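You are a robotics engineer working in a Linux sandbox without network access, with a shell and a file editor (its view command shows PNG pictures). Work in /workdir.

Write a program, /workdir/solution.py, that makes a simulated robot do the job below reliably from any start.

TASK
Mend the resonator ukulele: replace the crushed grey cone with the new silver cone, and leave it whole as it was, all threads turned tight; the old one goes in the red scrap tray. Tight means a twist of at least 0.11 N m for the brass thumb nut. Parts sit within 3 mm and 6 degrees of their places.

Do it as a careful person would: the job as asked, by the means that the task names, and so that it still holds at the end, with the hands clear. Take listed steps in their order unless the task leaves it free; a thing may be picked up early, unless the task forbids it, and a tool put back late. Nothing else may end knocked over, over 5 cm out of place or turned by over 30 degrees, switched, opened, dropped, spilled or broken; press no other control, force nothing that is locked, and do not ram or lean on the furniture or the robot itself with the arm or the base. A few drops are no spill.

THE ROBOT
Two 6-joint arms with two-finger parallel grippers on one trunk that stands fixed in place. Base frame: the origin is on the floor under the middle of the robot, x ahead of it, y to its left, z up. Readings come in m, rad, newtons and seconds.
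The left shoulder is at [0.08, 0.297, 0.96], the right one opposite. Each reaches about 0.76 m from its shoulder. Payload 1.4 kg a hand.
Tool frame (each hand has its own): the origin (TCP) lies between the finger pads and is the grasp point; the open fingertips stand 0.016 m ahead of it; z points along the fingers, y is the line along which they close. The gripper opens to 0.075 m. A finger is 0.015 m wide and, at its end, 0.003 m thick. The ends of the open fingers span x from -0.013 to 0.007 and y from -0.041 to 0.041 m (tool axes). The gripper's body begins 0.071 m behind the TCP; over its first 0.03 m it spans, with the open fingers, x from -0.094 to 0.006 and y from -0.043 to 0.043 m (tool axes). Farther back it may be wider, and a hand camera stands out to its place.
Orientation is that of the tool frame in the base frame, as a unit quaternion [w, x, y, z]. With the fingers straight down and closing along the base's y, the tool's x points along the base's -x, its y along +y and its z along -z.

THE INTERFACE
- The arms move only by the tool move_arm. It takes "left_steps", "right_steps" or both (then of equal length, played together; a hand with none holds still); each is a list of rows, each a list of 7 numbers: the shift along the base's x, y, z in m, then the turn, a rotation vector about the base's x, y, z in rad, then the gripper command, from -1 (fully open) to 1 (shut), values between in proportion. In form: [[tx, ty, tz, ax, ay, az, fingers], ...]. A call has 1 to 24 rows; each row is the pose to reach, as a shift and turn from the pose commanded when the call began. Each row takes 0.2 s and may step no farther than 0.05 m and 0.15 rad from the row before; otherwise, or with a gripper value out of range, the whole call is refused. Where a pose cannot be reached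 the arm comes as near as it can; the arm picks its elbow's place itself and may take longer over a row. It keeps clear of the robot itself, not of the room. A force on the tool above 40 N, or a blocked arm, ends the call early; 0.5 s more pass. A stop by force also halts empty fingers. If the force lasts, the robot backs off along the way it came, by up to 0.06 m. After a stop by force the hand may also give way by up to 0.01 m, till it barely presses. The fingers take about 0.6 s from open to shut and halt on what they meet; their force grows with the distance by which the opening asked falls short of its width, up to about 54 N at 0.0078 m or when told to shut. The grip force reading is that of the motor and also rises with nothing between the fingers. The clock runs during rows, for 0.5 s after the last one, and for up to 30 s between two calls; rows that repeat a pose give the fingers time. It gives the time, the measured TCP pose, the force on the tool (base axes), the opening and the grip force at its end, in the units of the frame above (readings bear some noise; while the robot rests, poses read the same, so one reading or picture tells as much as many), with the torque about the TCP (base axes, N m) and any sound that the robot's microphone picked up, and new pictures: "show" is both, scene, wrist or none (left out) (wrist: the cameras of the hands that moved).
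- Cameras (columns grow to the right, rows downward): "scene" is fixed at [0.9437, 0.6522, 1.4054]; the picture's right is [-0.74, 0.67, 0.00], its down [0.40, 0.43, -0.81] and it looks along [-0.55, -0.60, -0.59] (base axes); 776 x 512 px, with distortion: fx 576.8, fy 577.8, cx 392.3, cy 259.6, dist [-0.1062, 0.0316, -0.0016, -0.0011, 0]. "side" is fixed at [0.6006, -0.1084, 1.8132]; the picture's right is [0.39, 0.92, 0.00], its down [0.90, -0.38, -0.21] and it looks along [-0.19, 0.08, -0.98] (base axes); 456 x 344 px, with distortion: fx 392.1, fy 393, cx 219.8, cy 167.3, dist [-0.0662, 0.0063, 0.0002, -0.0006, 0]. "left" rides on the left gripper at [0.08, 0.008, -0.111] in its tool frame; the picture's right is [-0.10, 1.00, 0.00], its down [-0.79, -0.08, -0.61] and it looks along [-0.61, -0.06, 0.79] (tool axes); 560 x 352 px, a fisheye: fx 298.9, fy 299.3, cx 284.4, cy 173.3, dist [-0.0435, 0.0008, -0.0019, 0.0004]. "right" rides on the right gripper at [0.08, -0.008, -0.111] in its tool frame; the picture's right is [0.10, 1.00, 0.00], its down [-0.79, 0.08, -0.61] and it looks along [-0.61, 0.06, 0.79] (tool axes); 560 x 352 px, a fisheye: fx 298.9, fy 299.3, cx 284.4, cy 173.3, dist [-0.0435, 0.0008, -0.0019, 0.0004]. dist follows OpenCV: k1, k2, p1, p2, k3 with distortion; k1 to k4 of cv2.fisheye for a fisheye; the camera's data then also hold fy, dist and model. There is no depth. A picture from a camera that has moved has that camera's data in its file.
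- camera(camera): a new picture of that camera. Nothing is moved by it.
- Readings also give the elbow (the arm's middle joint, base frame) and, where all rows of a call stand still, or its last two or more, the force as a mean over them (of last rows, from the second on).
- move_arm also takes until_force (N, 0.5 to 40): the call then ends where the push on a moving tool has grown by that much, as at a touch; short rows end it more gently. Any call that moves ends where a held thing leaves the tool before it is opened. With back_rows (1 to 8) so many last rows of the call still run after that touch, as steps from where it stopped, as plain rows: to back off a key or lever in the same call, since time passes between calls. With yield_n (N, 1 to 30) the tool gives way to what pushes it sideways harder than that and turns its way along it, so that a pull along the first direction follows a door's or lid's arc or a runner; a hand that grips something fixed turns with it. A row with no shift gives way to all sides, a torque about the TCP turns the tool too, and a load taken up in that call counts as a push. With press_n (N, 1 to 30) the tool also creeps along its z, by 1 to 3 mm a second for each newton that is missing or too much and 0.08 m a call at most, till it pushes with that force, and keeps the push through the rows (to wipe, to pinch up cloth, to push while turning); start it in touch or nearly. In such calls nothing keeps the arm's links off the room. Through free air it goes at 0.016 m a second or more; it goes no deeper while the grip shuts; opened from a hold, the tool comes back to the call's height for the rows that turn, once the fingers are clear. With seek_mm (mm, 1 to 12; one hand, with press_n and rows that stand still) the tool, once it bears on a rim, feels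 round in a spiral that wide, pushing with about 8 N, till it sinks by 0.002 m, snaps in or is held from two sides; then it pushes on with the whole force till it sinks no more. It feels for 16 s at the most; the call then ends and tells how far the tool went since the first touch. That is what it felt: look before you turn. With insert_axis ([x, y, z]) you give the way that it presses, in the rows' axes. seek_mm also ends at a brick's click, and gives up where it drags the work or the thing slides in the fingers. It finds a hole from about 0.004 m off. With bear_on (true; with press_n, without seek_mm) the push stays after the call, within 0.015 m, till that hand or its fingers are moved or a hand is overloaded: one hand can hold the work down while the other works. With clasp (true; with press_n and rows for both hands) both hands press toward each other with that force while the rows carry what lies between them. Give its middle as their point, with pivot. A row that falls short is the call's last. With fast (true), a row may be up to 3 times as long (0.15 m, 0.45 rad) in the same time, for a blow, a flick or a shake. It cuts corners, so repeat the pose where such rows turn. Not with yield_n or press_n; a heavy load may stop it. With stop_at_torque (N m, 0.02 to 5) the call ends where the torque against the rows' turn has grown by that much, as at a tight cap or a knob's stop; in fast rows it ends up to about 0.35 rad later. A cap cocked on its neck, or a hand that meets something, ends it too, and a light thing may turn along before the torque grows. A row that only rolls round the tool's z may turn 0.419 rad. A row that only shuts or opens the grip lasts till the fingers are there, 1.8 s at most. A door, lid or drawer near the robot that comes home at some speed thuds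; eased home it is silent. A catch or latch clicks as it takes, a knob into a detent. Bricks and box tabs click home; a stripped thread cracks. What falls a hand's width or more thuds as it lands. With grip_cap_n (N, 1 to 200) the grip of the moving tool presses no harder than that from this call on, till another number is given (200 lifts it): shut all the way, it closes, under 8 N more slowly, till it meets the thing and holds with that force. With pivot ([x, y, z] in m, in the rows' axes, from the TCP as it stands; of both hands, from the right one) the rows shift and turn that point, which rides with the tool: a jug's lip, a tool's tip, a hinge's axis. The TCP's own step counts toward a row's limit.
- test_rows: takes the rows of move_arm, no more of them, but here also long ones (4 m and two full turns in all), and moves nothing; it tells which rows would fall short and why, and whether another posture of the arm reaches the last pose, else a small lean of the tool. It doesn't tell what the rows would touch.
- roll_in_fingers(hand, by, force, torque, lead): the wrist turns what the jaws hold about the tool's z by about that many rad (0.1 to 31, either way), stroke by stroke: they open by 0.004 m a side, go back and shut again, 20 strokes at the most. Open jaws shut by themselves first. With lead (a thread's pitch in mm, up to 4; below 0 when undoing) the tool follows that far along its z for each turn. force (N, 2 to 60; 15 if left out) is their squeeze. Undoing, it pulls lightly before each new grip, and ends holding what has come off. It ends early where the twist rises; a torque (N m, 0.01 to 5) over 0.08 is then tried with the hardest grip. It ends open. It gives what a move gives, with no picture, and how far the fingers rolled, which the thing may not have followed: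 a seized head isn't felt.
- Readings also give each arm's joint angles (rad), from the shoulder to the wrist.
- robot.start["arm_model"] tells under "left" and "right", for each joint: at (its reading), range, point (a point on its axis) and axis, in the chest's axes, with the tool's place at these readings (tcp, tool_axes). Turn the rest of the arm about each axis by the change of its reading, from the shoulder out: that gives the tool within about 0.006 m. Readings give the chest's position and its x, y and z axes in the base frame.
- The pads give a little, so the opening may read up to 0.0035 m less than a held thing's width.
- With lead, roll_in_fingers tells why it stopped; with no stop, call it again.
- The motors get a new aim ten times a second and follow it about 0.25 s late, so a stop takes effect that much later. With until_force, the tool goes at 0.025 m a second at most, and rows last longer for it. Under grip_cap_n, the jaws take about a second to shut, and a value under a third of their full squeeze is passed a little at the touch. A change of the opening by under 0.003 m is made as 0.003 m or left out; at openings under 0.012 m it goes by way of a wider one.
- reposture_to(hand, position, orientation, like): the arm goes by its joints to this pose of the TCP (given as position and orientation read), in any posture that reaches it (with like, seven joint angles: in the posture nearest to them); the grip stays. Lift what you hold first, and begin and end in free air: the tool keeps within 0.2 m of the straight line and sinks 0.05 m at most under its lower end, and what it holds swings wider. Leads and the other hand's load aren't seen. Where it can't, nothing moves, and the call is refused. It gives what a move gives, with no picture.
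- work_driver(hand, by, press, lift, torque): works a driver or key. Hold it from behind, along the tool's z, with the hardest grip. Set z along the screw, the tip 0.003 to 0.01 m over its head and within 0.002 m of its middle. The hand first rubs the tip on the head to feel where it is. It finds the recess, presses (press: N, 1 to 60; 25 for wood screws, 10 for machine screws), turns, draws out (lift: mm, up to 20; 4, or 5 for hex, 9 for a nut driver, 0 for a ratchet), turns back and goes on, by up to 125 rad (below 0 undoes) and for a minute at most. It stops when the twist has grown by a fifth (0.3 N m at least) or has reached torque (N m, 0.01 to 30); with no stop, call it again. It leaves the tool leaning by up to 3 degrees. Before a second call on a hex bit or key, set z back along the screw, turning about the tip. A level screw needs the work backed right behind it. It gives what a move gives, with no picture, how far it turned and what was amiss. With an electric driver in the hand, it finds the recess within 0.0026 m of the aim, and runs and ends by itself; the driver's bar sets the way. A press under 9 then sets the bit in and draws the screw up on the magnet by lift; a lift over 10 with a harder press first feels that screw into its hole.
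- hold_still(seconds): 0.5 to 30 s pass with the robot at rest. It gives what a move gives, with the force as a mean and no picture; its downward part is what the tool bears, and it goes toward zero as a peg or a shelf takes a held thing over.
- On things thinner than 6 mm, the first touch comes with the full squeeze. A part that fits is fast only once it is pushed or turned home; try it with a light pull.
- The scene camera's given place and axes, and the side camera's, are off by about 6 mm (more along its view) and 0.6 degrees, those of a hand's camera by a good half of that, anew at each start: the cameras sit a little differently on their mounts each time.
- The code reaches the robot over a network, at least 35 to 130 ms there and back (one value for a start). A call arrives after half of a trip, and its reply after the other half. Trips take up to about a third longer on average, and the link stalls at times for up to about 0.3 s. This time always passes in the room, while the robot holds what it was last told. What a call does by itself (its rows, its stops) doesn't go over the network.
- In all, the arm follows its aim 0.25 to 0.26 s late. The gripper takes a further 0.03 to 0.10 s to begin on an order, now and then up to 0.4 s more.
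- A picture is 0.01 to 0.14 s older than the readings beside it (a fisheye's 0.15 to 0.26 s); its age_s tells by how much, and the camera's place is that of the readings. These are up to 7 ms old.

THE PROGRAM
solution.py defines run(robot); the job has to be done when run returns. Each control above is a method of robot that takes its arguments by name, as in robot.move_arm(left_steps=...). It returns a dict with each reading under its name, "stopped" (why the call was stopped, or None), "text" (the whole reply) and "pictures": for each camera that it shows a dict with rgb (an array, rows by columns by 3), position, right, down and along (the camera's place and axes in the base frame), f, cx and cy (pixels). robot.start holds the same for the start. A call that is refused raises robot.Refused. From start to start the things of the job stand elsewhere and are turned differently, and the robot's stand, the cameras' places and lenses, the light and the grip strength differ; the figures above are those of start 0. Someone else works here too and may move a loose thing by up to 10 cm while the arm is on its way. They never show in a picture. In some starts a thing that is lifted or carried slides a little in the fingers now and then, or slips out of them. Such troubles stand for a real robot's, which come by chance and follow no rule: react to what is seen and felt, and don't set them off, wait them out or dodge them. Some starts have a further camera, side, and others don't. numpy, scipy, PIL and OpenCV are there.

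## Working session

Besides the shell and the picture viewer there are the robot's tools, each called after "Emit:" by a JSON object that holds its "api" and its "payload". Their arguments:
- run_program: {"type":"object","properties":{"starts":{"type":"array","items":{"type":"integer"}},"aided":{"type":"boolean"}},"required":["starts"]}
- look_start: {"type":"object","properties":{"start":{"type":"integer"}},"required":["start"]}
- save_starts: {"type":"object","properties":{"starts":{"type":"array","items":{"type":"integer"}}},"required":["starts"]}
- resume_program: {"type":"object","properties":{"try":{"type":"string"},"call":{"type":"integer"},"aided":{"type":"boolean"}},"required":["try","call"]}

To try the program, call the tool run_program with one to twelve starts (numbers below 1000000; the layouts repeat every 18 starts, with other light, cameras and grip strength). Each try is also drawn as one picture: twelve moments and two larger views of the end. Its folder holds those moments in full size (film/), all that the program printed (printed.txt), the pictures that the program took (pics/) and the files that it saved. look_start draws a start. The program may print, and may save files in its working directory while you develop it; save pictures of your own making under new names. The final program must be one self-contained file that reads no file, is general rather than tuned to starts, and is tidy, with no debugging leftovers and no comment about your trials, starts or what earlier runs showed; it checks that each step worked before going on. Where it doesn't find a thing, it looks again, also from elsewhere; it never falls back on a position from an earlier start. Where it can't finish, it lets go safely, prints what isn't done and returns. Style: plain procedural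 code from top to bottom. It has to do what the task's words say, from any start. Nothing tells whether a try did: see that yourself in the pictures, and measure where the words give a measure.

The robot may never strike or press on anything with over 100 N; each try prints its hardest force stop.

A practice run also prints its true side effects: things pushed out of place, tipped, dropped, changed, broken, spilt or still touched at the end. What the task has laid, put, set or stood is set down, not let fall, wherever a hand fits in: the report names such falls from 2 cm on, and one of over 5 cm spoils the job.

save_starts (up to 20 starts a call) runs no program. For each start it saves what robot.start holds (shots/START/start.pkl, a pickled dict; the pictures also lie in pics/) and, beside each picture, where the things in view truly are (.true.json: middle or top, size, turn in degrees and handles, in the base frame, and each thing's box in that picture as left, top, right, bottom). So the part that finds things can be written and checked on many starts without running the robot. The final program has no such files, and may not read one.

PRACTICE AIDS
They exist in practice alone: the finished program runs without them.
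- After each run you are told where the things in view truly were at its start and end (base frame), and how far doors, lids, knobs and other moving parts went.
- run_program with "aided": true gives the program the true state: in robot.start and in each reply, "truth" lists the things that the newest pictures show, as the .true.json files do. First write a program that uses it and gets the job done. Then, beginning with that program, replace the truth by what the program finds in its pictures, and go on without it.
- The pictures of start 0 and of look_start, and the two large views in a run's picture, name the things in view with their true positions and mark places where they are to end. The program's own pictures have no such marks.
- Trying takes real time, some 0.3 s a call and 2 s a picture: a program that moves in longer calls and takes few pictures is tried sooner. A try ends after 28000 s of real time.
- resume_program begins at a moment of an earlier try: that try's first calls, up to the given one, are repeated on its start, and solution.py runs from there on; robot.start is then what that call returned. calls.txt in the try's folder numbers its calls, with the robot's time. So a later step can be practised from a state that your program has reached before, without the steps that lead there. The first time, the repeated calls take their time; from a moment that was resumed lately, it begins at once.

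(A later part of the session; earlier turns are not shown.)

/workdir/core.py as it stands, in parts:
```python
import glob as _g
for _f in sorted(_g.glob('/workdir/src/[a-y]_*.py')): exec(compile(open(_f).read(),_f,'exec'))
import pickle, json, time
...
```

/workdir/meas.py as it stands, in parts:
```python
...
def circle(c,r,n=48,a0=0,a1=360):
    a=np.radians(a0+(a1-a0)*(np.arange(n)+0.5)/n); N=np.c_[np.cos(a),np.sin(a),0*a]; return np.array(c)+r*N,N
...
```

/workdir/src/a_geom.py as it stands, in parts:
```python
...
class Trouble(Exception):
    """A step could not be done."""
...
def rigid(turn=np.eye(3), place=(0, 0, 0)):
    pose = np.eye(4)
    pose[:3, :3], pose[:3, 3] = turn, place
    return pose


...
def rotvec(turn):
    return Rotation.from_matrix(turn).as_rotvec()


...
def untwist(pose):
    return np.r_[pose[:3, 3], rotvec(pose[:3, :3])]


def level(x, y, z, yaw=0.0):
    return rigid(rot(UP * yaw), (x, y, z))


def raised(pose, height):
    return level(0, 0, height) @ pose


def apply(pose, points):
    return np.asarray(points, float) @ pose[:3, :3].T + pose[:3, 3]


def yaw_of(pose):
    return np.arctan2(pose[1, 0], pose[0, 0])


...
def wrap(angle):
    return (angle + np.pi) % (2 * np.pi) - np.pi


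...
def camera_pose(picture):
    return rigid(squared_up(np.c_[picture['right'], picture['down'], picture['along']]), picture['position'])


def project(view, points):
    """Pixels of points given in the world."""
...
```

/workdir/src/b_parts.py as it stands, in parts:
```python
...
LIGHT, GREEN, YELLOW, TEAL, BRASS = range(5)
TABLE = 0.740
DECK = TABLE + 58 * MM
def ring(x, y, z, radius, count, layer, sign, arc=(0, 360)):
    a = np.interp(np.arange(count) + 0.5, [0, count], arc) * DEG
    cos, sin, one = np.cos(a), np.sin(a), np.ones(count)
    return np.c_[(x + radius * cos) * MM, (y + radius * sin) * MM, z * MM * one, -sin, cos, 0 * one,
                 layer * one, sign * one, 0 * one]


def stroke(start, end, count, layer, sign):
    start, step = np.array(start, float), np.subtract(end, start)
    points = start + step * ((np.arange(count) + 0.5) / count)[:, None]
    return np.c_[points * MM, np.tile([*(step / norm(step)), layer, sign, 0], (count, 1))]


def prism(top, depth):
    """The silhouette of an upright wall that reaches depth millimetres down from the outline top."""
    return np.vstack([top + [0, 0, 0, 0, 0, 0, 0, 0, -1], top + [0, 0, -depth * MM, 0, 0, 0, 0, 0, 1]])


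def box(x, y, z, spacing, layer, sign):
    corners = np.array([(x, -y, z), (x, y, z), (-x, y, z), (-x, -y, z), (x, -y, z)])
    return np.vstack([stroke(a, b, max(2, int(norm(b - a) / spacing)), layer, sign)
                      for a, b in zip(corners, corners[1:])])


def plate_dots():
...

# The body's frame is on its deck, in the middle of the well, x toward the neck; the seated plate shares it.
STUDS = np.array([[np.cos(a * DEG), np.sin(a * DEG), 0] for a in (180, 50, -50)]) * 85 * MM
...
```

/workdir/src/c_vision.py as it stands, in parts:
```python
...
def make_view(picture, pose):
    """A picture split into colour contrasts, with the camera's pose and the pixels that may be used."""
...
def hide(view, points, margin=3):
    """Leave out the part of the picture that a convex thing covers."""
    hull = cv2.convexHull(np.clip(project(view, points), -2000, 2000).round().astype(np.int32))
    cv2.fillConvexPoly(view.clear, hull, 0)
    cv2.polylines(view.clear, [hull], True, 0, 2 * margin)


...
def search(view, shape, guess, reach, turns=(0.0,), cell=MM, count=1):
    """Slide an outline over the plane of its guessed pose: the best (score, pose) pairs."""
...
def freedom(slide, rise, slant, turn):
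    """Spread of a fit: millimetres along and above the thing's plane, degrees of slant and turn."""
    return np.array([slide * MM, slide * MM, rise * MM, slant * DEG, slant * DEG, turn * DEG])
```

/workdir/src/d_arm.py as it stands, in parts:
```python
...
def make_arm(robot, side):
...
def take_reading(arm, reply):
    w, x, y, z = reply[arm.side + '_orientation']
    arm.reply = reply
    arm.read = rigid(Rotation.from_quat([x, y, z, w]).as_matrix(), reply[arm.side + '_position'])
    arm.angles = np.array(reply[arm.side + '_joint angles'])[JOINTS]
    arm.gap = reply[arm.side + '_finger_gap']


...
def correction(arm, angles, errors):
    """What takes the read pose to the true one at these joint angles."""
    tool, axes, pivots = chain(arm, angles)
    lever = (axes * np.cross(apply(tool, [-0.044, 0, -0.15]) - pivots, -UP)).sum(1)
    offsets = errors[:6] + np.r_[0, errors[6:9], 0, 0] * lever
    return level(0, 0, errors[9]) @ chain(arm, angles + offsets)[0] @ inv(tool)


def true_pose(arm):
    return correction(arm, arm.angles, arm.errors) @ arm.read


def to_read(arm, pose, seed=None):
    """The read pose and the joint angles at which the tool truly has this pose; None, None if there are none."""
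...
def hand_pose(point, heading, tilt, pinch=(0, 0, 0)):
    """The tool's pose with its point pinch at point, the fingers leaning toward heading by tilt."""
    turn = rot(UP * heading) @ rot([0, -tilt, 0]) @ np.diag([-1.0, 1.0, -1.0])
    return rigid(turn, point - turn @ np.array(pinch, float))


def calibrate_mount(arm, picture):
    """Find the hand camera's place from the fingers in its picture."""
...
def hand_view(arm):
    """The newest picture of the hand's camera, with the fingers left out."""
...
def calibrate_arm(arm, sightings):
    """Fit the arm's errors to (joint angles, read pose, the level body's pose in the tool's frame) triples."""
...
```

View /workdir/v/a.png

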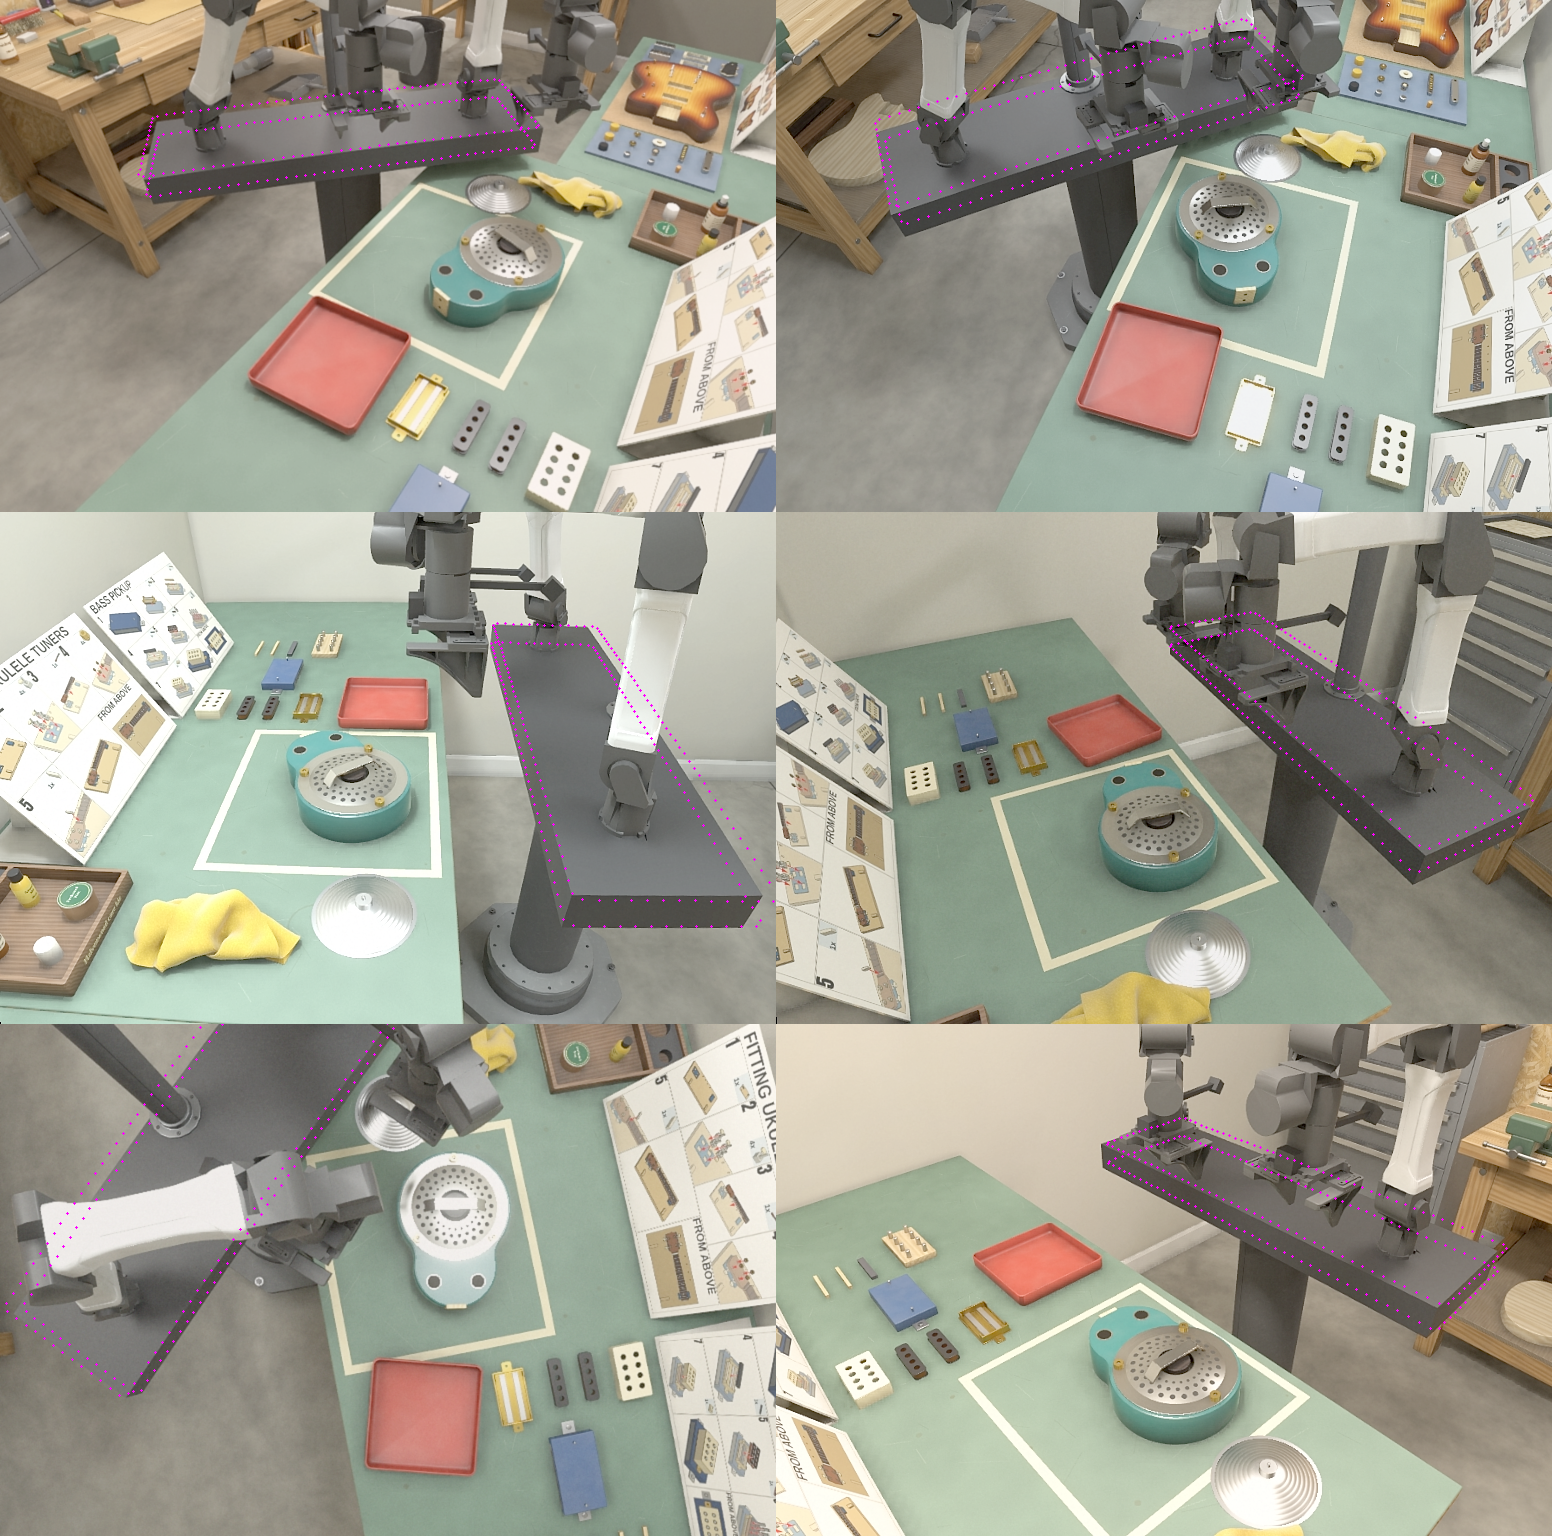

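```bash
cd /workdir
python3 - <<'E'
import re
p='src/b_parts.py'; s=open(p).read()
s=s[:s.index("# The body's frame is on its deck")]
s+='''def mound(radius, top_radius, height):
    """Two rings of points that enclose a round part."""
    return ring(0, 0, 0, radius, 24, 0, 0)[:, :3], ring(0, 0, height, top_radius, 24, 0, 0)[:, :3]


# The body's frame is on its deck, in the middle of the well, x toward the neck; the seated plate shares it.
STUDS = [(85 * np.cos(a * DEG), 85 * np.sin(a * DEG)) for a in (180, 50, -50)]
SOUND_HOLES = np.vstack([ring(130, y, 0.2, 11, 24, LIGHT, 1) for y in (38, -38)])
RIM = np.vstack([ring(0, 0, -1, 99.3, 48, TEAL, -1, (55, 305)), ring(102, 0, -1, 71.1, 12, TEAL, -1, (15, 95)),
                 ring(102, 0, -1, 71.1, 12, TEAL, -1, (-95, -15))])
SIDES = prism(RIM, 56)
OPEN_BODY = np.vstack([SOUND_HOLES, SIDES[:len(RIM)], ring(0, 0, 0, 76.6, 96, TEAL, 1)])
BODY_HULL = (np.vstack([RIM[:, :3] - UP * 57 * MM, [173 * MM, 0, -58 * MM]]), RIM[:, :3] + UP * 11 * MM)

# A loose part's frame is in the middle of its underside; the plate's strap and the bridge's saddle run along y.
PLATE = np.vstack([plate_dots(), ring(0, 0, 1.7, 94.3, 72, GREEN, 1), ring(0, 0, 11.4, 27.7, 24, LIGHT, 1),
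                   stroke((10, -20, 28), (10, 20, 28), 12, LIGHT, -1),
                   stroke((-10, 20, 28), (-10, -20, 28), 12, LIGHT, -1),
                   *[ring(x, y, 1.7, 2.9, 10, LIGHT, 0) for x, y in STUDS]])
COVERED_BODY = np.vstack([PLATE, SOUND_HOLES])
NUT = prism(ring(0, 0, 8.6, 7.9, 32, BRASS, -1), 8.2)
BRIDGE = np.vstack([prism(ring(0, 0, 7.7, 22, 48, LIGHT, 1), 7.4), box(1.9, 19, 16, 2, LIGHT, -1)])
HUB = ring(0, 0, 31, 11.8, 32, LIGHT, 0)
CONE = np.vstack([ring(0, 0, 0.5, 75.4, 96, GREEN, 1), ring(0, 0, 0.5, 70, 48, LIGHT, 0), HUB])
CRUSHED_CONE = np.vstack([ring(0, 0, 0.5, 75.4, 96, GREEN, 0), HUB])
TRAY = prism(box(97.5, 97.5, 28, 6, GREEN, 1), 27)
TRAY_HULL = tuple(box(99, 99, z, 6, 0, 0)[:, :3] for z in (0, 28))
'''
open(p,'w').write(s)
E
cat > src/e_move.py <<'E'


# ---------------------------------------------------------------- moving

CRUISE = DECK + 72 * MM
TIP = np.array([0, 0, 16 * MM])
BEAM_FRONT, BEAM_TOP = 0.172, 0.865


def bearing(arm, point):
    x, y = point[:2] - arm.pivots[0, :2]
    return np.arctan2(y, x)


def heading_of(tool):
    return np.arctan2(-tool[0, 1], tool[1, 1])


def pinch_pose(point, heading, tilt):
    """The tool's pose for gripping what stands over point, with the fingertips' lowest corner at its height."""
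    x = 6 * MM * min(tilt / 0.9, 1)
    return hand_pose(point + UP * (6 * MM - x) * np.sin(tilt), heading, tilt, TIP + [x, 0, 0])


def at_cruise(tool):
    return raised(tool, max(0, CRUISE - apply(tool, TIP)[2]))


def in_reach(arm, tool):
    """Whether the arm gets there with something to spare, and without its camera coming near its shoulder."""
    if norm(tool[:2, 3] - arm.pivots[0, :2]) > 0.72 or norm((tool @ arm.mount)[:2, 3] - arm.pivots[0, :2]) < 0.11:
        return False
    angles = to_read(arm, tool)[1]
    return angles is not None and angles[2] > 0.62 and \
        (angles > arm.limits[:, 0] + 0.07).all() and (angles < arm.limits[:, 1] - 0.07).all()


def play(arm, reads, openings, **options):
    """Run one call's rows, which go through these read poses at these finger openings."""
    rows = [[*(read[:3, 3] - arm.aim[:3, 3]).tolist(), *rotvec(read[:3, :3] @ arm.aim[:3, :3].T).tolist(),
             float(1 - opening / 0.0375)] for read, opening in zip(reads, openings)]
    take_reading(arm, arm.robot.move_arm(**{arm.side + '_steps': rows}, **options))
    arm.opening, arm.aim = openings[-1], reads[-1]
    stopped, short = arm.reply['stopped'], norm((arm.read - arm.aim)[:3, 3]) > 15 * MM
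    if stopped or short:
        arm.aim = arm.read
        if not (stopped and 'stop_at_torque' in options):
            raise Trouble(stopped or 'the arm did not get where it was sent')


def follow(arm, poses, openings=None, look=False, **options):
    """Go through true poses, a row for each or as many as the rows' limits ask; with look, take a picture there."""
    pace = 3 if options.get('fast') else 1
    reads, gaps, angles = [arm.aim], [], arm.angles
    for pose, opening in zip(poses, openings or [arm.opening] * len(poses)):
        read, angles = to_read(arm, pose, angles)
        if read is None:
            raise Trouble('a pose is out of reach')
        last = reads[-1]
        shift, spin = read[:3, 3] - last[:3, 3], rotvec(read[:3, :3] @ last[:3, :3].T)
        count = int(max(norm(shift) / 0.048, norm(spin) / 0.148) / pace) + 1
        reads += [rigid(rot(spin * k) @ last[:3, :3], last[:3, 3] + shift * k)
                  for k in np.linspace(0, 1, count + 1)[1:]]
        gaps += [opening] * count
    reads, gaps = reads[1:] + reads[-1:] * 2 * look, gaps + gaps[-1:] * 2 * look
    while len(reads) > 24:
        play(arm, reads[:20], gaps[:20], **options)
        reads, gaps = reads[20:], gaps[20:]
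    play(arm, reads, gaps, **options, **({'show': 'wrist'} if look else {}))


def aimed_pose(arm):
    return correction(arm, arm.angles, arm.errors) @ arm.aim


def sweep_round(arm, start, end, step=0.04):
    """Poses from start to end that swing round the arm's base and turn the hand through its forward heading."""
    ends = []
    for tool in (start, end):
        angle, heading = bearing(arm, tool[:3, 3]), heading_of(tool)
        ends.append([norm(tool[:2, 3] - arm.pivots[0, :2]), angle, tool[2, 3], wrap(heading - angle),
                     *rotvec(tool[:3, :3] @ hand_pose(UP, heading, 0)[:3, :3].T) @ rot(UP * heading)])
    change = np.subtract(ends[1], ends[0])
    length = norm([change[0], change[1] * max(ends[0][0], ends[1][0]), change[2]])
    count = int(max(length / step, norm([change[1] + change[3], *change[4:6]]) / 0.135, abs(change[3]) / 0.2)) + 1
    poses = []
    for radius, angle, z, swing, *lean in np.linspace(*ends, count + 1)[1:]:
        place = [*arm.pivots[0, :2] + radius * np.array([np.cos(angle), np.sin(angle)]), z]
        poses.append(rigid(rot(UP * (angle + swing)) @ rot(lean) @ np.diag([-1.0, 1.0, -1.0]), place))
    return poses


def move(arm, tool, step=0.03, **options):
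    follow(arm, sweep_round(arm, aimed_pose(arm), tool, step), **options)


def travel(arm, tool, **options):
    """Go to a pose by way of a height at which the hand and its load clear everything on the table."""
    stops = [aimed_pose(arm), at_cruise(aimed_pose(arm)), at_cruise(tool), tool]
    poses = [pose for start, end in zip(stops, stops[1:]) if not np.allclose(start, end, atol=2 * MM)
             for pose in sweep_round(arm, start, end)]
    follow(arm, poses or [tool], **options)


def settle(arm, tool):
    """Go to a nearby pose exactly; gives the shift that makes up for the joints' friction there."""
    move(arm, tool, 0.015)
    trim = rigid(place=(tool - true_pose(arm))[:3, 3])
    follow(arm, [trim @ tool] * 2)
    return trim


def set_fingers(arm, opening, **options):
    play(arm, [arm.aim] * 3, [opening] * 3, **options)


def park(arm):
    side = 1 if arm.side == 'left' else -1
    arm.opening = 0.075
    travel(arm, hand_pose(np.array([0.26, 0.45 * side, 0.95]), 0.6 * side, 10 * DEG))
E
cat > src/f_things.py <<'E'


# ---------------------------------------------------------------- the things, and looking for them

def make_thing(name, outline, hull, period=0, **more):
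    """Something to be found; period is the turn, in degrees, after which it looks the same (0: any turn)."""
    return SimpleNamespace(name=name, outline=outline, hull=hull, period=period * DEG, pose=None, seated=False,
                           radius=norm(hull[0][:, :2], axis=1).max(), **more)


def make_part(name, outline, hull, grip, width, seat, depth, period=0):
    """A thing to be carried. In millimetres: how high it is gripped, how wide it is there, where it sits
    in the body's frame, and how far above that seat it meets its stud, pin or well."""
    return make_thing(name, outline, hull, period, grip=grip * MM, width=width * MM, depth=depth * MM,
                      seat=level(*np.array(seat) * MM))


def make_job(robot):
    job = SimpleNamespace(robot=robot, left=make_arm(robot, 'left'), right=make_arm(robot, 'right'))
    job.body = make_thing('body', COVERED_BODY, BODY_HULL, 360)
    job.tray = make_thing('tray', TRAY, TRAY_HULL, 90)
    job.nuts = [make_part('thumb nut', NUT, mound(8, 8, 9), 2, 16, (x, y, 7), 3) for x, y in STUDS]
    job.plate = make_part('cover plate', PLATE, mound(94.5, 45, 28.5), 19, 20, (0, 0, 0), 10, 360)
    job.bridge = make_part('bridge', BRIDGE, mound(22, 20, 16), 9.5, 4, (0, 0, 7), 6, 180)
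    job.old_cone = make_part('crushed cone', CRUSHED_CONE, mound(75.5, 13, 33), 22.5, 24, (0, 0, -24), 24)
    job.new_cone = make_part('new cone', CONE, mound(75.5, 13, 33), 22.5, 24, (0, 0, -24), 24)
    job.parts = [*job.nuts, job.plate, job.bridge, job.old_cone, job.new_cone]
    for part in job.parts:
        part.seated = part is not job.new_cone
    return job


def loose_things(job):
    return [thing for thing in (job.body, job.tray, *job.parts) if thing.pose is not None and not thing.seated]


def hide_others(job, view, thing, height):
    """Leave the other things out of a view, but not one on which a thing at this height would lie."""
    for other in loose_things(job):
        under = other is job.body and height > DECK - 30 * MM or other is job.tray and thing is job.old_cone
        if other is not thing and not under:
            hide(view, apply(other.pose, np.vstack(other.hull)))
    return view


def outline_of(job, thing):
    return OPEN_BODY if thing is job.body and not job.plate.seated else thing.outline


def turns_of(thing):
    return np.arange(-thing.period / 2, thing.period / 2, 4 * DEG) if thing.period else [0.0]


def sight(job, arm, thing, reach=0.02):
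    """Whether the newest picture shows a thing within reach of where it was last; its pose is then renewed."""
    if arm.load:
        arm.load.pose = true_pose(arm) @ arm.held
    outline, last = outline_of(job, thing), level(*thing.pose[:3, 3], yaw_of(thing.pose))
    view = hide_others(job, hand_view(arm), thing, last[2, 3])
    spread = freedom(3, min(2, thing.radius / 0.012), 0.4, 2)
    for span, turns in ((0, ()), (0.02, np.array([0, -4, 4]) * DEG), (reach, turns_of(thing)))[:2 + (reach > 0.02)]:
        guess = search(view, outline, last, span, turns, max(0.7 * MM, span / 90))[0][1] if span else last
        pose, share, hits = fit([view], outline, guess, spread, widths=(5, 3, 2, 2))
        note('sight', thing.name, span, round(share, 2), hits, pose=pose, was=last)
        if share > (0.6 if span else 0.75) and hits >= 16:
            thing.pose = pose
            return True
    return False


def look_pose(arm, point, swing=0.0, tilt=10 * DEG, height=CRUISE):
    """A pose from which the hand's camera sees a point, as near as can be to this swing from the bearing and tilt."""
    outward = norm(point[:2] - arm.pivots[0, :2]) > 0.3
    for k in range(9):
        lean = tilt + 5 * DEG * k if outward else min(tilt, 10 * DEG)
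        turn = swing * 0.8 ** k if outward else swing + np.copysign(10 * DEG * k, swing)
        tool = hand_pose(point, bearing(arm, point) + turn, lean, TIP + UP * (height - point[2]) / np.cos(lean))
        if in_reach(arm, tool):
            return tool
    raise Trouble('a place is too far off to be looked at')


def fixed_views(job):
    names = [name for name in ('scene', 'side') if name in job.robot.start['pictures']]
    pictures = [job.robot.camera(camera=name)['pictures'][name] for name in names]
    return [make_view(picture, camera_pose(picture)) for picture in pictures]


def table_views(arm):
    """Pictures of all the table that the arm can reach, taken from above and from both sides."""
    views, side = [], 1 if arm.side == 'left' else -1
    arm.opening = 0.075
    for angle, swing in ((15, 95), (-15, 95), (-45, 95), (-30, -95), (0, -95), (30, -95)):
        place = arm.pivots[0] + rot(UP * side * angle * DEG) @ [0.42, 0, 0]
        travel(arm, hand_pose(np.r_[place[:2], 0.93], side * (angle + swing) * DEG, 0, TIP), look=True)
        views.append(hand_view(arm))
    return views


def likely_poses(job, views, thing, heights):
    """Where on the table the views suggest a thing to be, the likeliest first."""
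    outline = np.vstack([SIDES, SOUND_HOLES]) if thing is job.body else thing.outline
    cell, found = np.clip(thing.radius / 12, 1.5 * MM, 3 * MM), []
    for view in views:
        for height in heights:
            masked = hide_others(job, SimpleNamespace(**{**vars(view), 'clear': view.clear.copy()}), thing, height)
            if thing is job.body:
                r, g, b = np.moveaxis(view.rgb + 10, -1, 0)
                teal = cv2.erode(np.float32((g > 1.6 * r) & (abs(g - b) < 0.2 * g)), np.ones((2, 2)))
                masked.clear *= cv2.dilate(teal, np.ones((17, 17)))
            found += search(masked, outline, level(0.45, 0.1, height), 0.45, turns_of(thing), cell, 3)
    poses = []
    for score, pose in sorted(found, key=lambda pair: -pair[0]):
        reached = thing is job.tray or norm(pose[:2, 3] - job.left.pivots[0, :2]) < 0.66 or thing is job.old_cone
        if reached and pose[0, 3] > BEAM_FRONT and all(norm((pose - other)[:3, 3]) > 0.03 for other in poses):
            note('likely', thing.name, round(score, 2), pose=pose)
            poses.append(pose)
    return poses[:4]


def locate(job, arm, thing, swing=0.0, tilt=10 * DEG):
    """Find a thing with the hand's camera: where it was last, else near there, else anywhere on the table."""
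    def found_at(pose):
        thing.pose = pose
        for height in (CRUISE, CRUISE + 0.08):
            try:
                travel(arm, look_pose(arm, thing.pose[:3, 3], swing, tilt, height), look=True)
            except Trouble:
                continue
            if sight(job, arm, thing, 0.13):
                return True
        return False

    if thing.pose is not None and found_at(thing.pose):
        return
    heights = [DECK] if thing is job.body else [TABLE] if thing is job.tray else [TABLE, DECK + 2 * MM]
    thing.pose = None
    park(arm)
    for take_views in (lambda: fixed_views(job), lambda: table_views(arm)):
        if any(found_at(pose) for pose in likely_poses(job, take_views(), thing, heights)):
            return
        thing.pose = None
    raise Trouble(f'the {thing.name} is nowhere to be seen')


def calibrate(job, arm):
    """Learn the arm's errors from pictures of the body taken in different postures."""
    body, sightings = job.body, []
    stances = [(0, 10, 120), (-95, 10, 80), (-35, 30, 70), (0, 5, 70), (35, 30, 70), (95, 10, 80)]
    for swing, tilt, height in stances * 2:
        travel(arm, look_pose(arm, body.pose[:3, 3], swing * DEG, tilt * DEG, DECK + height * MM), look=True)
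        view, outline, fits = hand_view(arm), outline_of(job, body), []
        for reach, turns in ((0.04, np.arange(-8, 9, 4) * DEG), (0.13, turns_of(body))):
            for rise in (0, -0.012, 0.012):
                guess = search(view, outline, raised(body.pose, rise), reach, turns, max(MM, reach / 90))[0][1]
                fits.append(fit([view], outline, guess, freedom(10, 10, 3, 5), widths=(6, 4, 3, 2, 2)))
            pose, share, hits = max(fits, key=lambda found: found[2])
            if share > 0.75 and hits > 60:
                break
        else:
            note('calibrate: no body', round(share, 2), hits)
            if not sightings:
                return False
            continue
        sightings.append((arm.angles, arm.read, inv(true_pose(arm)) @ pose))
        body.pose, misfit = calibrate_arm(arm, sightings)
        note('calibrate', round(share, 2), hits, round(misfit, 2), pose=body.pose)
        if misfit > 2:
            sightings = sightings[-1:]
            body.pose, _ = calibrate_arm(arm, sightings)
        if len(sightings) == len(stances):
            return True
    return False


def prepare_arm(job, arm):
    """Find the hand camera's place on its mount and the body on the table, and calibrate the arm by them."""
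    park(arm)
    for _ in range(3):
        follow(arm, [aimed_pose(arm)], look=True)
        arm.mount, share = calibrate_mount(arm, arm.reply['pictures'][arm.side])
        note('mount', round(share, 2), pose=inv(arm.given_mount) @ arm.mount)
        if share > 0.6:
            break
        travel(arm, level(0.04, 0, 0) @ aimed_pose(arm))
    else:
        raise Trouble('the hand camera does not show the fingers')
    if job.body.pose is not None and calibrate(job, arm):
        return
    for take_views in (lambda: fixed_views(job), lambda: table_views(arm)):
        for job.body.pose in likely_poses(job, take_views(), job.body, [DECK]):
            if calibrate(job, arm):
                return
    raise Trouble('the ukulele is nowhere to be seen')
E
cat > src/z_dev.py <<'E'


# ================================================================ development only
import pickle, time, sys
np.set_printoptions(precision=1, suppress=True, linewidth=170)
REC = None
def mmdeg(T): x = untwist(T); return np.r_[x[:3] * 1e3, np.degrees(x[3:])].round(1)
def note(*a, pose=None, was=None):
    s = ' '.join(map(str, a))
    if pose is not None: s += ' ' + str(mmdeg(pose if was is None else inv(was) @ pose))
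    print('  #%d t%.0f' % (len(REC.log) - 1, REC.clock) if REC else '', s)
def truth(*names):
    r = next((r for _, _, r in REC.log[::-1] if r.get('truth')), {})
    for t in r.get('truth', []):
        if any(n in t['name'] for n in names): print('        TRUE', t['name'], t.get('centre'), t.get('yaw'), t.get('tilt'), t.get('foot_top_z'))
class Rec:
    def __init__(s, robot): s._r = robot; s.start = robot.start; s.Refused = robot.Refused; s.log = [('start', {}, robot.start)]; s.clock = 0
    def __getattr__(s, n):
        f = getattr(s._r, n)
        def g(**kw):
            try: r = f(**kw)
            except s.Refused as e:
                print('REFUSED', n, e); s.log.append((n, kw, {'refused': str(e)})); raise
            s.log.append((n, kw, r)); s.clock = r.get('clock', s.clock)
            ex = [l for l in r['text'].split('\n') if not l.startswith(('left_', 'right_', 'clock', 'chest', 'left joints', 'right joints'))]
            if r.get('stopped') or (ex and n != 'camera'): print('  #%d t%.0f' % (len(s.log) - 1, s.clock), 'REPLY', r.get('stopped'), ex)
            return r
        return g
    def dump(s):
        for n, kw, r in s.log:
            for p in r.get('pictures', {}).values():
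                if 'rgb' in p: p['png'] = cv2.imencode('.png', p.pop('rgb'))[1]
        pickle.dump(s.log, open('log.pkl', 'wb'))
def checkpoint(job, k):
    robot = job.robot; keep = (job.left.reply, job.right.reply)
    job.robot = job.left.robot = job.right.robot = job.left.reply = job.right.reply = None
    pickle.dump((len(robot.log) - 1, job), open('step%02d.pkl' % k, 'wb'))
    job.robot = job.left.robot = job.right.robot = robot; job.left.reply, job.right.reply = keep
def load_log(run):
    log = pickle.load(open(f'/workdir/runs/{run}/log.pkl', 'rb'))
    for n, kw, r in log:
        for p in r.get('pictures', {}).values():
            if 'png' in p: p['rgb'] = cv2.imdecode(p.pop('png'), 1)
    return log
def load_job(run, k, robot=None):
    call, job = pickle.load(open(f'/workdir/runs/{run}/step%02d.pkl' % k, 'rb')); log = load_log(run)[:call + 1]
    job.robot = job.left.robot = job.right.robot = robot
    job.left.reply = job.right.reply = next(r for _, _, r in log[::-1] if 'clock' in r)
    if robot: robot.log[:] = log; robot.start = log[0][2]
    return job
def run(robot):
    global REC
    robot = REC = Rec(robot); t0 = time.time()
    try:
        job = load_job(*RESUME, robot) if RESUME else make_job(robot)
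        steps = list_steps(job)
        for k in range(RESUME[1] if RESUME else 0, min(LAST + 1, len(steps))):
            checkpoint(job, k); print('STEP', k, steps[k][0], 'call', len(robot.log) - 1, 't', robot.clock, 'real %.0f' % (time.time() - t0))
            try: attempt(job, *steps[k][1:])
            except (Trouble, robot.Refused) as e:
                print('GAVE UP', e); let_go(job); break
        else:
            checkpoint(job, k + 1); print('END call', len(robot.log) - 1, 't', robot.clock, 'real %.0f' % (time.time() - t0))
            if EXTRA: exec(open('/workdir/' + EXTRA).read(), {**globals(), 'job': job})
    finally: robot.dump()
E
cat > build.py <<'E'
"""build.py [dev] [last=N] [resume=run:step] [extra=file]"""
import sys, glob, re
o = dict(a.split('=') if '=' in a else (a, 1) for a in sys.argv[1:])
s = ''.join(open(f).read() for f in sorted(glob.glob('/workdir/src/[a-y]_*.py')))
if 'dev' in o:
    r = o.get('resume'); r = (r.split(':')[0], int(r.split(':')[1])) if r else None
    s += open('/workdir/src/z_dev.py').read() + f"LAST = {o.get('last', 99)}\nRESUME = {r!r}\nEXTRA = {o.get('extra')!r}\n"
    if r:
        import pickle; print('resume at call', pickle.load(open(f'/workdir/runs/{r[0]}/step%02d.pkl' % r[1], 'rb'))[0])
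else:
    s = re.sub(r'(?m)^ *(note|truth)\(.*\n', '', s)
compile(s, 'solution.py', 'exec'); open(o.get('out', '/workdir/solution.py'), 'w').write(s); print(s.count('\n'), 'lines')
E
cat > src/y_run.py <<'E'


def list_steps(job):
    return [('look over the table', get_ready)]


def get_ready(job):
    park(job.right)
    prepare_arm(job, job.left)
    views = table_views(job.left)
    for thing in (job.new_cone, job.tray):
        likely_poses(job, views, thing, [TABLE])
        thing.pose = likely_poses(job, fixed_views(job) if thing is job.tray else views, thing, [TABLE])[0]
    locate(job, job.left, job.new_cone)
    truth('cone', 'plate', 'tray')


def attempt(job, step, *more):
    step(job, *more)


def let_go(job):
    pass
E
cat > x1.py <<'E'
arm=job.left
def probe(tool,tag):
    read,_=to_read(arm,tool)
    if read is None: print(tag,'no ik'); return
    row=[*(read[:3,3]-arm.aim[:3,3]).tolist(),*rotvec(read[:3,:3]@arm.aim[:3,:3].T).tolist(),0.0]
    r=job.robot.test_rows(left_steps=[row]); print(tag,{k:v for k,v in r.items()})
c=job.new_cone.pose[:3,3]
if c[0]<0.26:
  for hd in (0,40,60,75,90,105):
    for tilt in (0,10):
        probe(pinch_pose(c+UP*0.0225,hd*DEG,tilt*DEG),f'{hd} {tilt}')
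E
python3 build.py dev extra=x1.py
```

```text
848 lines
```

Emit:
{"api": "run_program", "payload": {"starts": [1,0,7], "aided": true}}

```text
start 1: the program ran to its end; ended at 37 s after 15 calls; force stops 0; side effects: none; picture: runs/016_start1/film.png
truly, at the start (base frame, m): teal resonator ukulele body middle [0.485, 0.203, 0.774], turned -64.0 degrees; new silver cone middle [0.229, 0.313, 0.759], turned -42.0 degrees; round wooden bridge middle [0.468, 0.237, 0.813], turned -64.0 degrees; silver cover plate middle [0.468, 0.236, 0.813], turned -64.0 degrees; brass thumb nut middle [0.431, 0.313, 0.805], turned -64.0 degrees; brass thumb nut middle [0.55, 0.216, 0.805], turned -64.0 degrees; brass thumb nut middle [0.433, 0.159, 0.805], turned -64.0 degrees; crushed grey cone middle [0.468, 0.236, 0.792], turned -64.0 degrees; scrap top [0.603, -0.118, 0.744], turned -41.0 degrees; polishing cloth middle [0.293, 0.477, 0.76], its own corners [[0.328, 0.454, 0.741], [0.331, 0.543, 0.741], [0.35, 0.45, 0.765], [0.182, 0.414, 0.741]], 22% lying open; wax tin middle [0.458, 0.589, 0.76], turned -45.0 degrees; white spray cap middle [0.398, 0.649, 0.759], turned -45.0 degrees; red scrap tray middle [0.603, -0.118, 0.754], turned -41.0 degrees; lemon oil middle [0.521, 0.645, 0.778], turned -45.0 degrees; black tone knob middle [0.117, 0.643, 0.756], turned -45.0 degrees; knurled cap nut middle [0.163, 0.686, 0.754], turned -45.0 degrees
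truly, at the end (base frame, m): teal resonator ukulele body middle [0.485, 0.203, 0.774], turned -64.0 degrees; new silver cone middle [0.229, 0.313, 0.759], turned -42.0 degrees; round wooden bridge middle [0.468, 0.237, 0.813], turned -64.0 degrees; silver cover plate middle [0.468, 0.236, 0.813], turned -64.0 degrees; brass thumb nut middle [0.431, 0.313, 0.805], turned -64.0 degrees; brass thumb nut middle [0.55, 0.216, 0.805], turned -64.0 degrees; brass thumb nut middle [0.433, 0.159, 0.805], turned -64.0 degrees; crushed grey cone middle [0.468, 0.236, 0.792], turned -64.0 degrees; scrap top [0.603, -0.118, 0.744], turned -41.0 degrees; red scrap tray middle [0.603, -0.118, 0.754], turned -41.0 degrees; brass baseplate middle [0.709, -0.002, 0.747], turned -45.0 degrees; wound coil middle [0.762, 0.065, 0.746], turned -45.0 degrees
STEP 0 look over the table call 0 t 0 real 0
  #3 t6 mount 0.91 [ 4.5 -1.5  0.5 -0.1 -0.  -0.2]
  #5 t6 likely body 0.45 [459. 244. 798.   0.   0. -60.]
  #5 t6 likely body 0.38 [585.   7. 798.   0.   0. 116.]
  #6 t10 calibrate 0.91 495 0.26 [478.3 238.2 798.    0.    0.  -63.3]
  #7 t15 calibrate 0.92 496 0.47 [476.3 237.3 798.    0.    0.  -64.5]
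  #8 t18 calibrate 0.78 421 0.53 [474.4 237.8 798.    0.    0.  -64. ]
  #9 t21 calibrate 0.91 472 0.59 [474.8 237.8 798.    0.    0.  -64. ]
  #10 t24 calibrate 0.91 509 0.68 [476.1 237.9 798.    0.    0.  -64.1]
  #11 t28 calibrate 0.92 461 0.82 [475.9 238.2 798.    0.    0.  -64.1]
  #15 t38 REPLY None ['left hand out of reach, approached as far as the arm can: row 10 (row 10: joint 4 at its end (1 is at the shoulder); short by 0.006 m and 0.14 rad)']
GAVE UP the arm did not get where it was sent

start 0: the program ran to its end; ended at 50 s after 21 calls; force stops 0; side effects: none; picture: runs/016_start0/film.png
truly, at the start (base frame, m): teal resonator ukulele body middle [0.509, 0.166, 0.774], turned -92.0 degrees; new silver cone middle [0.528, 0.403, 0.758], turned -91.0 degrees; round wooden bridge middle [0.51, 0.203, 0.813], turned -92.0 degrees; silver cover plate middle [0.51, 0.203, 0.813], turned -92.0 degrees; brass thumb nut middle [0.513, 0.288, 0.805], turned -92.0 degrees; brass thumb nut middle [0.573, 0.146, 0.805], turned -92.0 degrees; brass thumb nut middle [0.443, 0.151, 0.805], turned -92.0 degrees; crushed grey cone middle [0.51, 0.203, 0.792], turned -92.0 degrees; scrap top [0.479, -0.241, 0.744], turned -90.0 degrees; red scrap tray middle [0.479, -0.241, 0.754], turned -90.0 degrees
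truly, at the end (base frame, m): teal resonator ukulele body middle [0.509, 0.166, 0.774], turned -92.0 degrees; new silver cone middle [0.528, 0.403, 0.758], turned -91.0 degrees; round wooden bridge middle [0.51, 0.203, 0.813], turned -92.0 degrees; silver cover plate middle [0.51, 0.203, 0.813], turned -92.0 degrees; brass thumb nut middle [0.513, 0.288, 0.805], turned -92.0 degrees; brass thumb nut middle [0.573, 0.146, 0.805], turned -92.0 degrees; brass thumb nut middle [0.443, 0.151, 0.805], turned -92.0 degrees; crushed grey cone middle [0.51, 0.203, 0.792], turned -92.0 degrees; scrap top [0.479, -0.241, 0.744], turned -90.0 degrees; polishing cloth middle [0.694, 0.48, 0.76], its own corners [[0.703, 0.44, 0.741], [0.768, 0.5, 0.741], [0.715, 0.421, 0.765], [0.572, 0.514, 0.741]], 22% lying open; red scrap tray middle [0.479, -0.241, 0.754], turned -90.0 degrees; black tone knob middle [0.688, 0.722, 0.756], turned -90.0 degrees; wax tin middle [0.89, 0.443, 0.76], turned -90.0 degrees; steel pole piece middle [0.634, -0.441, 0.759], turned -90.0 degrees; steel pole piece middle [0.634, -0.475, 0.759], turned -90.0 degrees; steel pole piece middle [0.634, -0.509, 0.759], turned -90.0 degrees
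STEP 0 look over the table call 0 t 0 real 0
  #3 t6 mount 0.84 [ 1.2 -1.  -3.7  0.2  0.  -0.1]
  #5 t6 likely body 0.54 [507. 202. 798.   0.   0. -88.]
  #6 t11 calibrate 0.93 513 0.29 [513.9 197.  798.   -0.   -0.  -91. ]
  #7 t15 calibrate 0.86 444 0.45 [511.8 196.9 798.   -0.   -0.  -91.8]
  #8 t18 calibrate 0.82 457 0.59 [511.8 196.8 798.   -0.   -0.  -92.3]
  #9 t21 calibrate 0.93 501 0.64 [511.3 196.3 798.   -0.   -0.  -92.5]
  #10 t24 calibrate 0.87 486 0.69 [511.4 196.1 798.   -0.   -0.  -92.9]
  #11 t28 calibrate 0.86 427 0.74 [511.4 196.5 798.   -0.   -0.  -92.8]
  #18 t46 likely new cone 0.37 [528. 391. 740.   0.   0.   0.]
  #18 t46 likely new cone 0.28 [639. 514. 740.   0.   0.   0.]
  #18 t46 likely new cone 0.19 [429. 274. 740.   0.   0.   0.]
  #18 t46 likely new cone 0.37 [528. 391. 740.   0.   0.   0.]
  #18 t46 likely new cone 0.28 [639. 514. 740.   0.   0.   0.]
  #18 t46 likely new cone 0.19 [429. 274. 740.   0.   0.   0.]
  #18 t46 likely tray 0.49 [ 477. -260.  740.    0.    0.   -1.]
  #18 t46 likely tray 0.24 [903. 475. 740.   0.   0.   7.]
  #18 t46 likely tray 0.23 [678. 541. 740.   0.   0. -13.]
  #18 t46 likely tray 0.23 [246. 262. 740.   0.   0.  -1.]
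  #18 t46 likely tray 0.22 [693. 406. 740.   0.   0.   7.]
  #18 t46 likely tray 0.22 [237. 421. 740.   0.   0.  -5.]
  #18 t46 likely tray 0.21 [237. 451. 740.   0.   0.  -1.]
  #18 t46 likely tray 0.21 [789. 508. 740.   0.   0. -17.]
  #18 t46 likely tray 0.2 [642. 241. 740.   0.   0.  -1.]
  #18 t46 likely tray 0.19 [825. 115. 740.   0.   0.  -1.]
  #20 t46 likely tray 0.89 [ 474. -245.  740.    0.    0.   -1.]
  #21 t50 sight new cone 0 0.73 119 [2.1 5.9 0.9 0.4 0.  0. ]
  #21 t50 sight new cone 0.02 0.86 142 [ 2.5  6.3  0.2  0.3 -0.1 -0. ]
        TRUE new silver cone [0.528, 0.403, 0.758] -91.0 0 [0.74, 0.777]
        TRUE silver cover plate [0.51, 0.203, 0.813] -92.0 0 [0.798, 0.827]
        TRUE crushed grey cone [0.51, 0.203, 0.792] -92.0 0 [0.774, 0.811]
        TRUE red scrap tray [0.479, -0.241, 0.754] -90.0 0 [0.74, 0.768]
END call 21 t 50.3 real 98

start 7: the program ran to its end; ended at 86 s after 29 calls; force stops 0; side effects: none; picture: runs/016_start7/film.png
truly, at the start (base frame, m): teal resonator ukulele body middle [0.556, 0.111, 0.774], turned -89.0 degrees; new silver cone middle [0.463, 0.346, 0.758], turned -93.0 degrees; round wooden bridge middle [0.556, 0.149, 0.813], turned -89.0 degrees; silver cover plate middle [0.556, 0.149, 0.813], turned -89.0 degrees; brass thumb nut middle [0.555, 0.234, 0.805], turned -89.0 degrees; brass thumb nut middle [0.621, 0.095, 0.805], turned -89.0 degrees; brass thumb nut middle [0.491, 0.094, 0.805], turned -89.0 degrees; crushed grey cone middle [0.556, 0.149, 0.792], turned -89.0 degrees; scrap top [0.416, -0.256, 0.744], turned -97.0 degrees; red scrap tray middle [0.416, -0.256, 0.754], turned -97.0 degrees; brass baseplate middle [0.6, -0.202, 0.747], turned -90.0 degrees
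truly, at the end (base frame, m): teal resonator ukulele body middle [0.556, 0.111, 0.774], turned -89.0 degrees; new silver cone middle [0.463, 0.346, 0.758], turned -93.0 degrees; round wooden bridge middle [0.556, 0.149, 0.813], turned -89.0 degrees; silver cover plate middle [0.556, 0.149, 0.813], turned -89.0 degrees; brass thumb nut middle [0.555, 0.234, 0.805], turned -89.0 degrees; brass thumb nut middle [0.621, 0.095, 0.805], turned -89.0 degrees; brass thumb nut middle [0.491, 0.094, 0.805], turned -89.0 degrees; crushed grey cone middle [0.556, 0.149, 0.792], turned -89.0 degrees; scrap top [0.416, -0.256, 0.744], turned -97.0 degrees; polishing cloth middle [0.644, 0.43, 0.76], its own corners [[0.653, 0.39, 0.741], [0.718, 0.45, 0.741], [0.665, 0.371, 0.765], [0.522, 0.464, 0.741]], 22% lying open; red scrap tray middle [0.416, -0.256, 0.754], turned -97.0 degrees; steel pole piece middle [0.584, -0.525, 0.759], turned -90.0 degrees; steel pole piece middle [0.584, -0.559, 0.759], turned -90.0 degrees; steel pole piece middle [0.584, -0.593, 0.759], turned -90.0 degrees; black tone knob middle [0.638, 0.672, 0.756], turned -90.0 degrees; pole block middle [0.602, -0.542, 0.747], turned -90.0 degrees
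 -1.2 -5.1  0.3  0.1  0.4]
  #5 t7 likely body 0.12 [564. -98. 798.   0.   0.  68.]
  #6 t13 calibrate: no body 0.14 77
  #13 t42 likely body 0.35 [558. 139. 798.   0.   0. -88.]
  #13 t42 likely body 0.22 [585.  79. 798.   0.   0. 176.]
  #13 t42 likely body 0.11 [357. 283. 798.   0.   0. -32.]
  #13 t42 likely body 0.04 [ 546.  418.  798.   -0.   -0. -132.]
  #13 t42 likely body 0.04 [345. 235. 798.   0.   0.   4.]
  #13 t42 likely body 0.04 [612. 217. 798.   0.   0. 136.]
  #14 t48 calibrate 0.93 507 0.21 [556.6 154.4 798.   -0.   -0.  -91.4]
  #15 t51 calibrate 0.86 467 0.71 [557.5 156.4 798.    0.    0.  -87.9]
  #16 t54 calibrate 0.79 436 0.73 [556.1 156.8 798.    0.    0.  -88. ]
  #17 t57 calibrate 0.92 501 0.8 [555.2 156.4 798.    0.    0.  -88.1]
  #18 t59 calibrate 0.9 502 0.78 [555.6 156.1 798.    0.    0.  -88.3]
  #19 t62 calibrate 0.91 463 0.83 [555.8 156.2 798.    0.    0.  -88.3]
  #26 t81 likely new cone 0.4 [462. 349. 740.   0.   0.   0.]
  #26 t81 likely new cone 0.27 [ 447. -218.  740.    0.    0.    0.]
  #26 t81 likely new cone 0.27 [669. 448. 740.   0.   0.   0.]
  #26 t81 likely new cone 0.15 [222. 292. 740.   0.   0.   0.]
  #26 t81 likely new cone 0.15 [624. 241. 740.   0.   0.   0.]
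  #26 t81 likely new cone 0.4 [462. 349. 740.   0.   0.   0.]
  #26 t81 likely new cone 0.27 [ 447. -218.  740.    0.    0.    0.]
  #26 t81 likely new cone 0.27 [669. 448. 740.   0.   0.   0.]
  #26 t81 likely new cone 0.15 [222. 292. 740.   0.   0.   0.]
  #26 t81 likely new cone 0.15 [624. 241. 740.   0.   0.   0.]
  #26 t81 likely tray 0.39 [ 423. -257.  740.    0.    0.   -5.]
  #26 t81 likely tray 0.38 [897. 460. 740.   0.   0.   3.]
  #26 t81 likely tray 0.31 [864. 457. 740.   0.   0.   3.]
  #26 t81 likely tray 0.29 [ 423. -191.  740.    0.    0.   -1.]
  #26 t81 likely tray 0.26 [630. 505. 740.   0.   0. -17.]
  #26 t81 likely tray 0.25 [591. 211. 740.   0.   0.   3.]
  #26 t81 likely tray 0.21 [198. 319. 740.   0.   0.   3.]
  #28 t81 likely tray 0.87 [ 420. -260.  740.    0.    0.   -5.]
  #28 t81 likely tray 0.51 [ 459. -269.  740.    0.    0.   -9.]
  #29 t86 sight new cone 0 0.91 143 [-3.2  4.5 -0.9  0.3 -0.1 -0. ]
        TRUE new silver cone [0.463, 0.346, 0.758] -93.0 0 [0.74, 0.777]
        TRUE silver cover plate [0.556, 0.149, 0.813] -89.0 0 [0.798, 0.827]
        TRUE crushed grey cone [0.556, 0.149, 0.792] -89.0 0 [0.774, 0.811]
        TRUE red scrap tray [0.416, -0.256, 0.754] -97.0 0 [0.74, 0.768]
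END call 29 t 85.5 real 160
```

```bash
cd /workdir; ls -la --time-style=full-iso runs/016_start*/{solution.py,printed.txt,log.pkl}; cat > dv.py <<'E'
import glob as _g
for _f in sorted(_g.glob('/workdir/src/[a-z]_*.py')): exec(compile(open(_f).read(),_f,'exec'))
import json
np.set_printoptions(precision=3)
def save(name,rgb): cv2.imwrite(name,np.ascontiguousarray(np.uint8(np.clip(rgb,0,255))[...,::-1]))
def fake(start): return SimpleNamespace(start=start)
def show(view,shape=None,pose=None,sc=2,im=None,col=(255,0,255),rad=0.8):
    if im is None: im=cv2.resize(view.lens['rgb'],None,fx=sc,fy=sc,interpolation=cv2.INTER_CUBIC)
    if shape is not None:
        for u in project(view,apply(pose,shape[:,:3])): cv2.circle(im,tuple(int(v) for v in np.round(((u+0.5)*sc-0.5)*16)),int(rad*16),col,-1,cv2.LINE_AA,4)
    return im
def grid(ims,cols):
    H=max(m.shape[0] for m in ims); W=max(m.shape[1] for m in ims); o=np.zeros(((len(ims)+cols-1)//cols*H,cols*W,3),np.uint8)
    for k,m in enumerate(ims): o[k//cols*H:k//cols*H+m.shape[0],k%cols*W:k%cols*W+m.shape[1]]=m
    return o
def truth_of(i):
    T={}
    for f in sorted(_g.glob(f'/workdir/shots/{i}/pics/*.true.json')):
        for t in json.load(open(f))['things']: T[t['name']]=t
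    return T
def view_at(job,log,c,side='left',**k):
    arm=getattr(job,side); take_reading(arm,log[c][2]); return hand_view(arm,**k)
E
cat > pics.py <<'E'
from dv import *
run=sys.argv[1]; log=load_log(run)
if len(sys.argv)==2: print([(i,*r['pictures']) for i,(n,kw,r) in enumerate(log) if r.get('pictures')])
else:
    ims=[]
    for c in map(int,sys.argv[2:]):
        for n,p in log[c][2].get('pictures',{}).items():
            im=p['rgb'].copy()
            if im.shape[1]>560: im=cv2.resize(im,(534,352),interpolation=cv2.INTER_AREA)
            cv2.putText(im,str(c),(5,20),0,0.6,(255,0,255),2); ims.append(im)
    save('v/a.png',grid(ims,3))
E
python3 pics.py 016_start7 4 5 20 21 22 23 24 25 26
```

```text
-rw-r--r-- 1 agent agent 6962367 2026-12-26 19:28:59.581785652 +0000 runs/016_start0/log.pkl
-rw-r--r-- 1 agent agent    2076 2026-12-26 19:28:59.413785646 +0000 runs/016_start0/printed.txt
-rw-r--r-- 1 agent agent   39142 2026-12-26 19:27:20.770995494 +0000 runs/016_start0/solution.py
-rw-r--r-- 1 agent agent 5134860 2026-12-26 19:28:31.743034484 +0000 runs/016_start1/log.pkl
-rw-r--r-- 1 agent agent     857 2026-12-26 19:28:31.620539751 +0000 runs/016_start1/printed.txt
-rw-r--r-- 1 agent agent   39142 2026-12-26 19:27:18.892757316 +0000 runs/016_start1/solution.py
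-rw-r--r-- 1 agent agent 9189566 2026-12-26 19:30:00.841787891 +0000 runs/016_start7/log.pkl
-rw-r--r-- 1 agent agent    2569 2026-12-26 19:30:00.620525387 +0000 runs/016_start7/printed.txt
-rw-r--r-- 1 agent agent   39142 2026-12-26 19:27:19.846376079 +0000 runs/016_start7/solution.py
```

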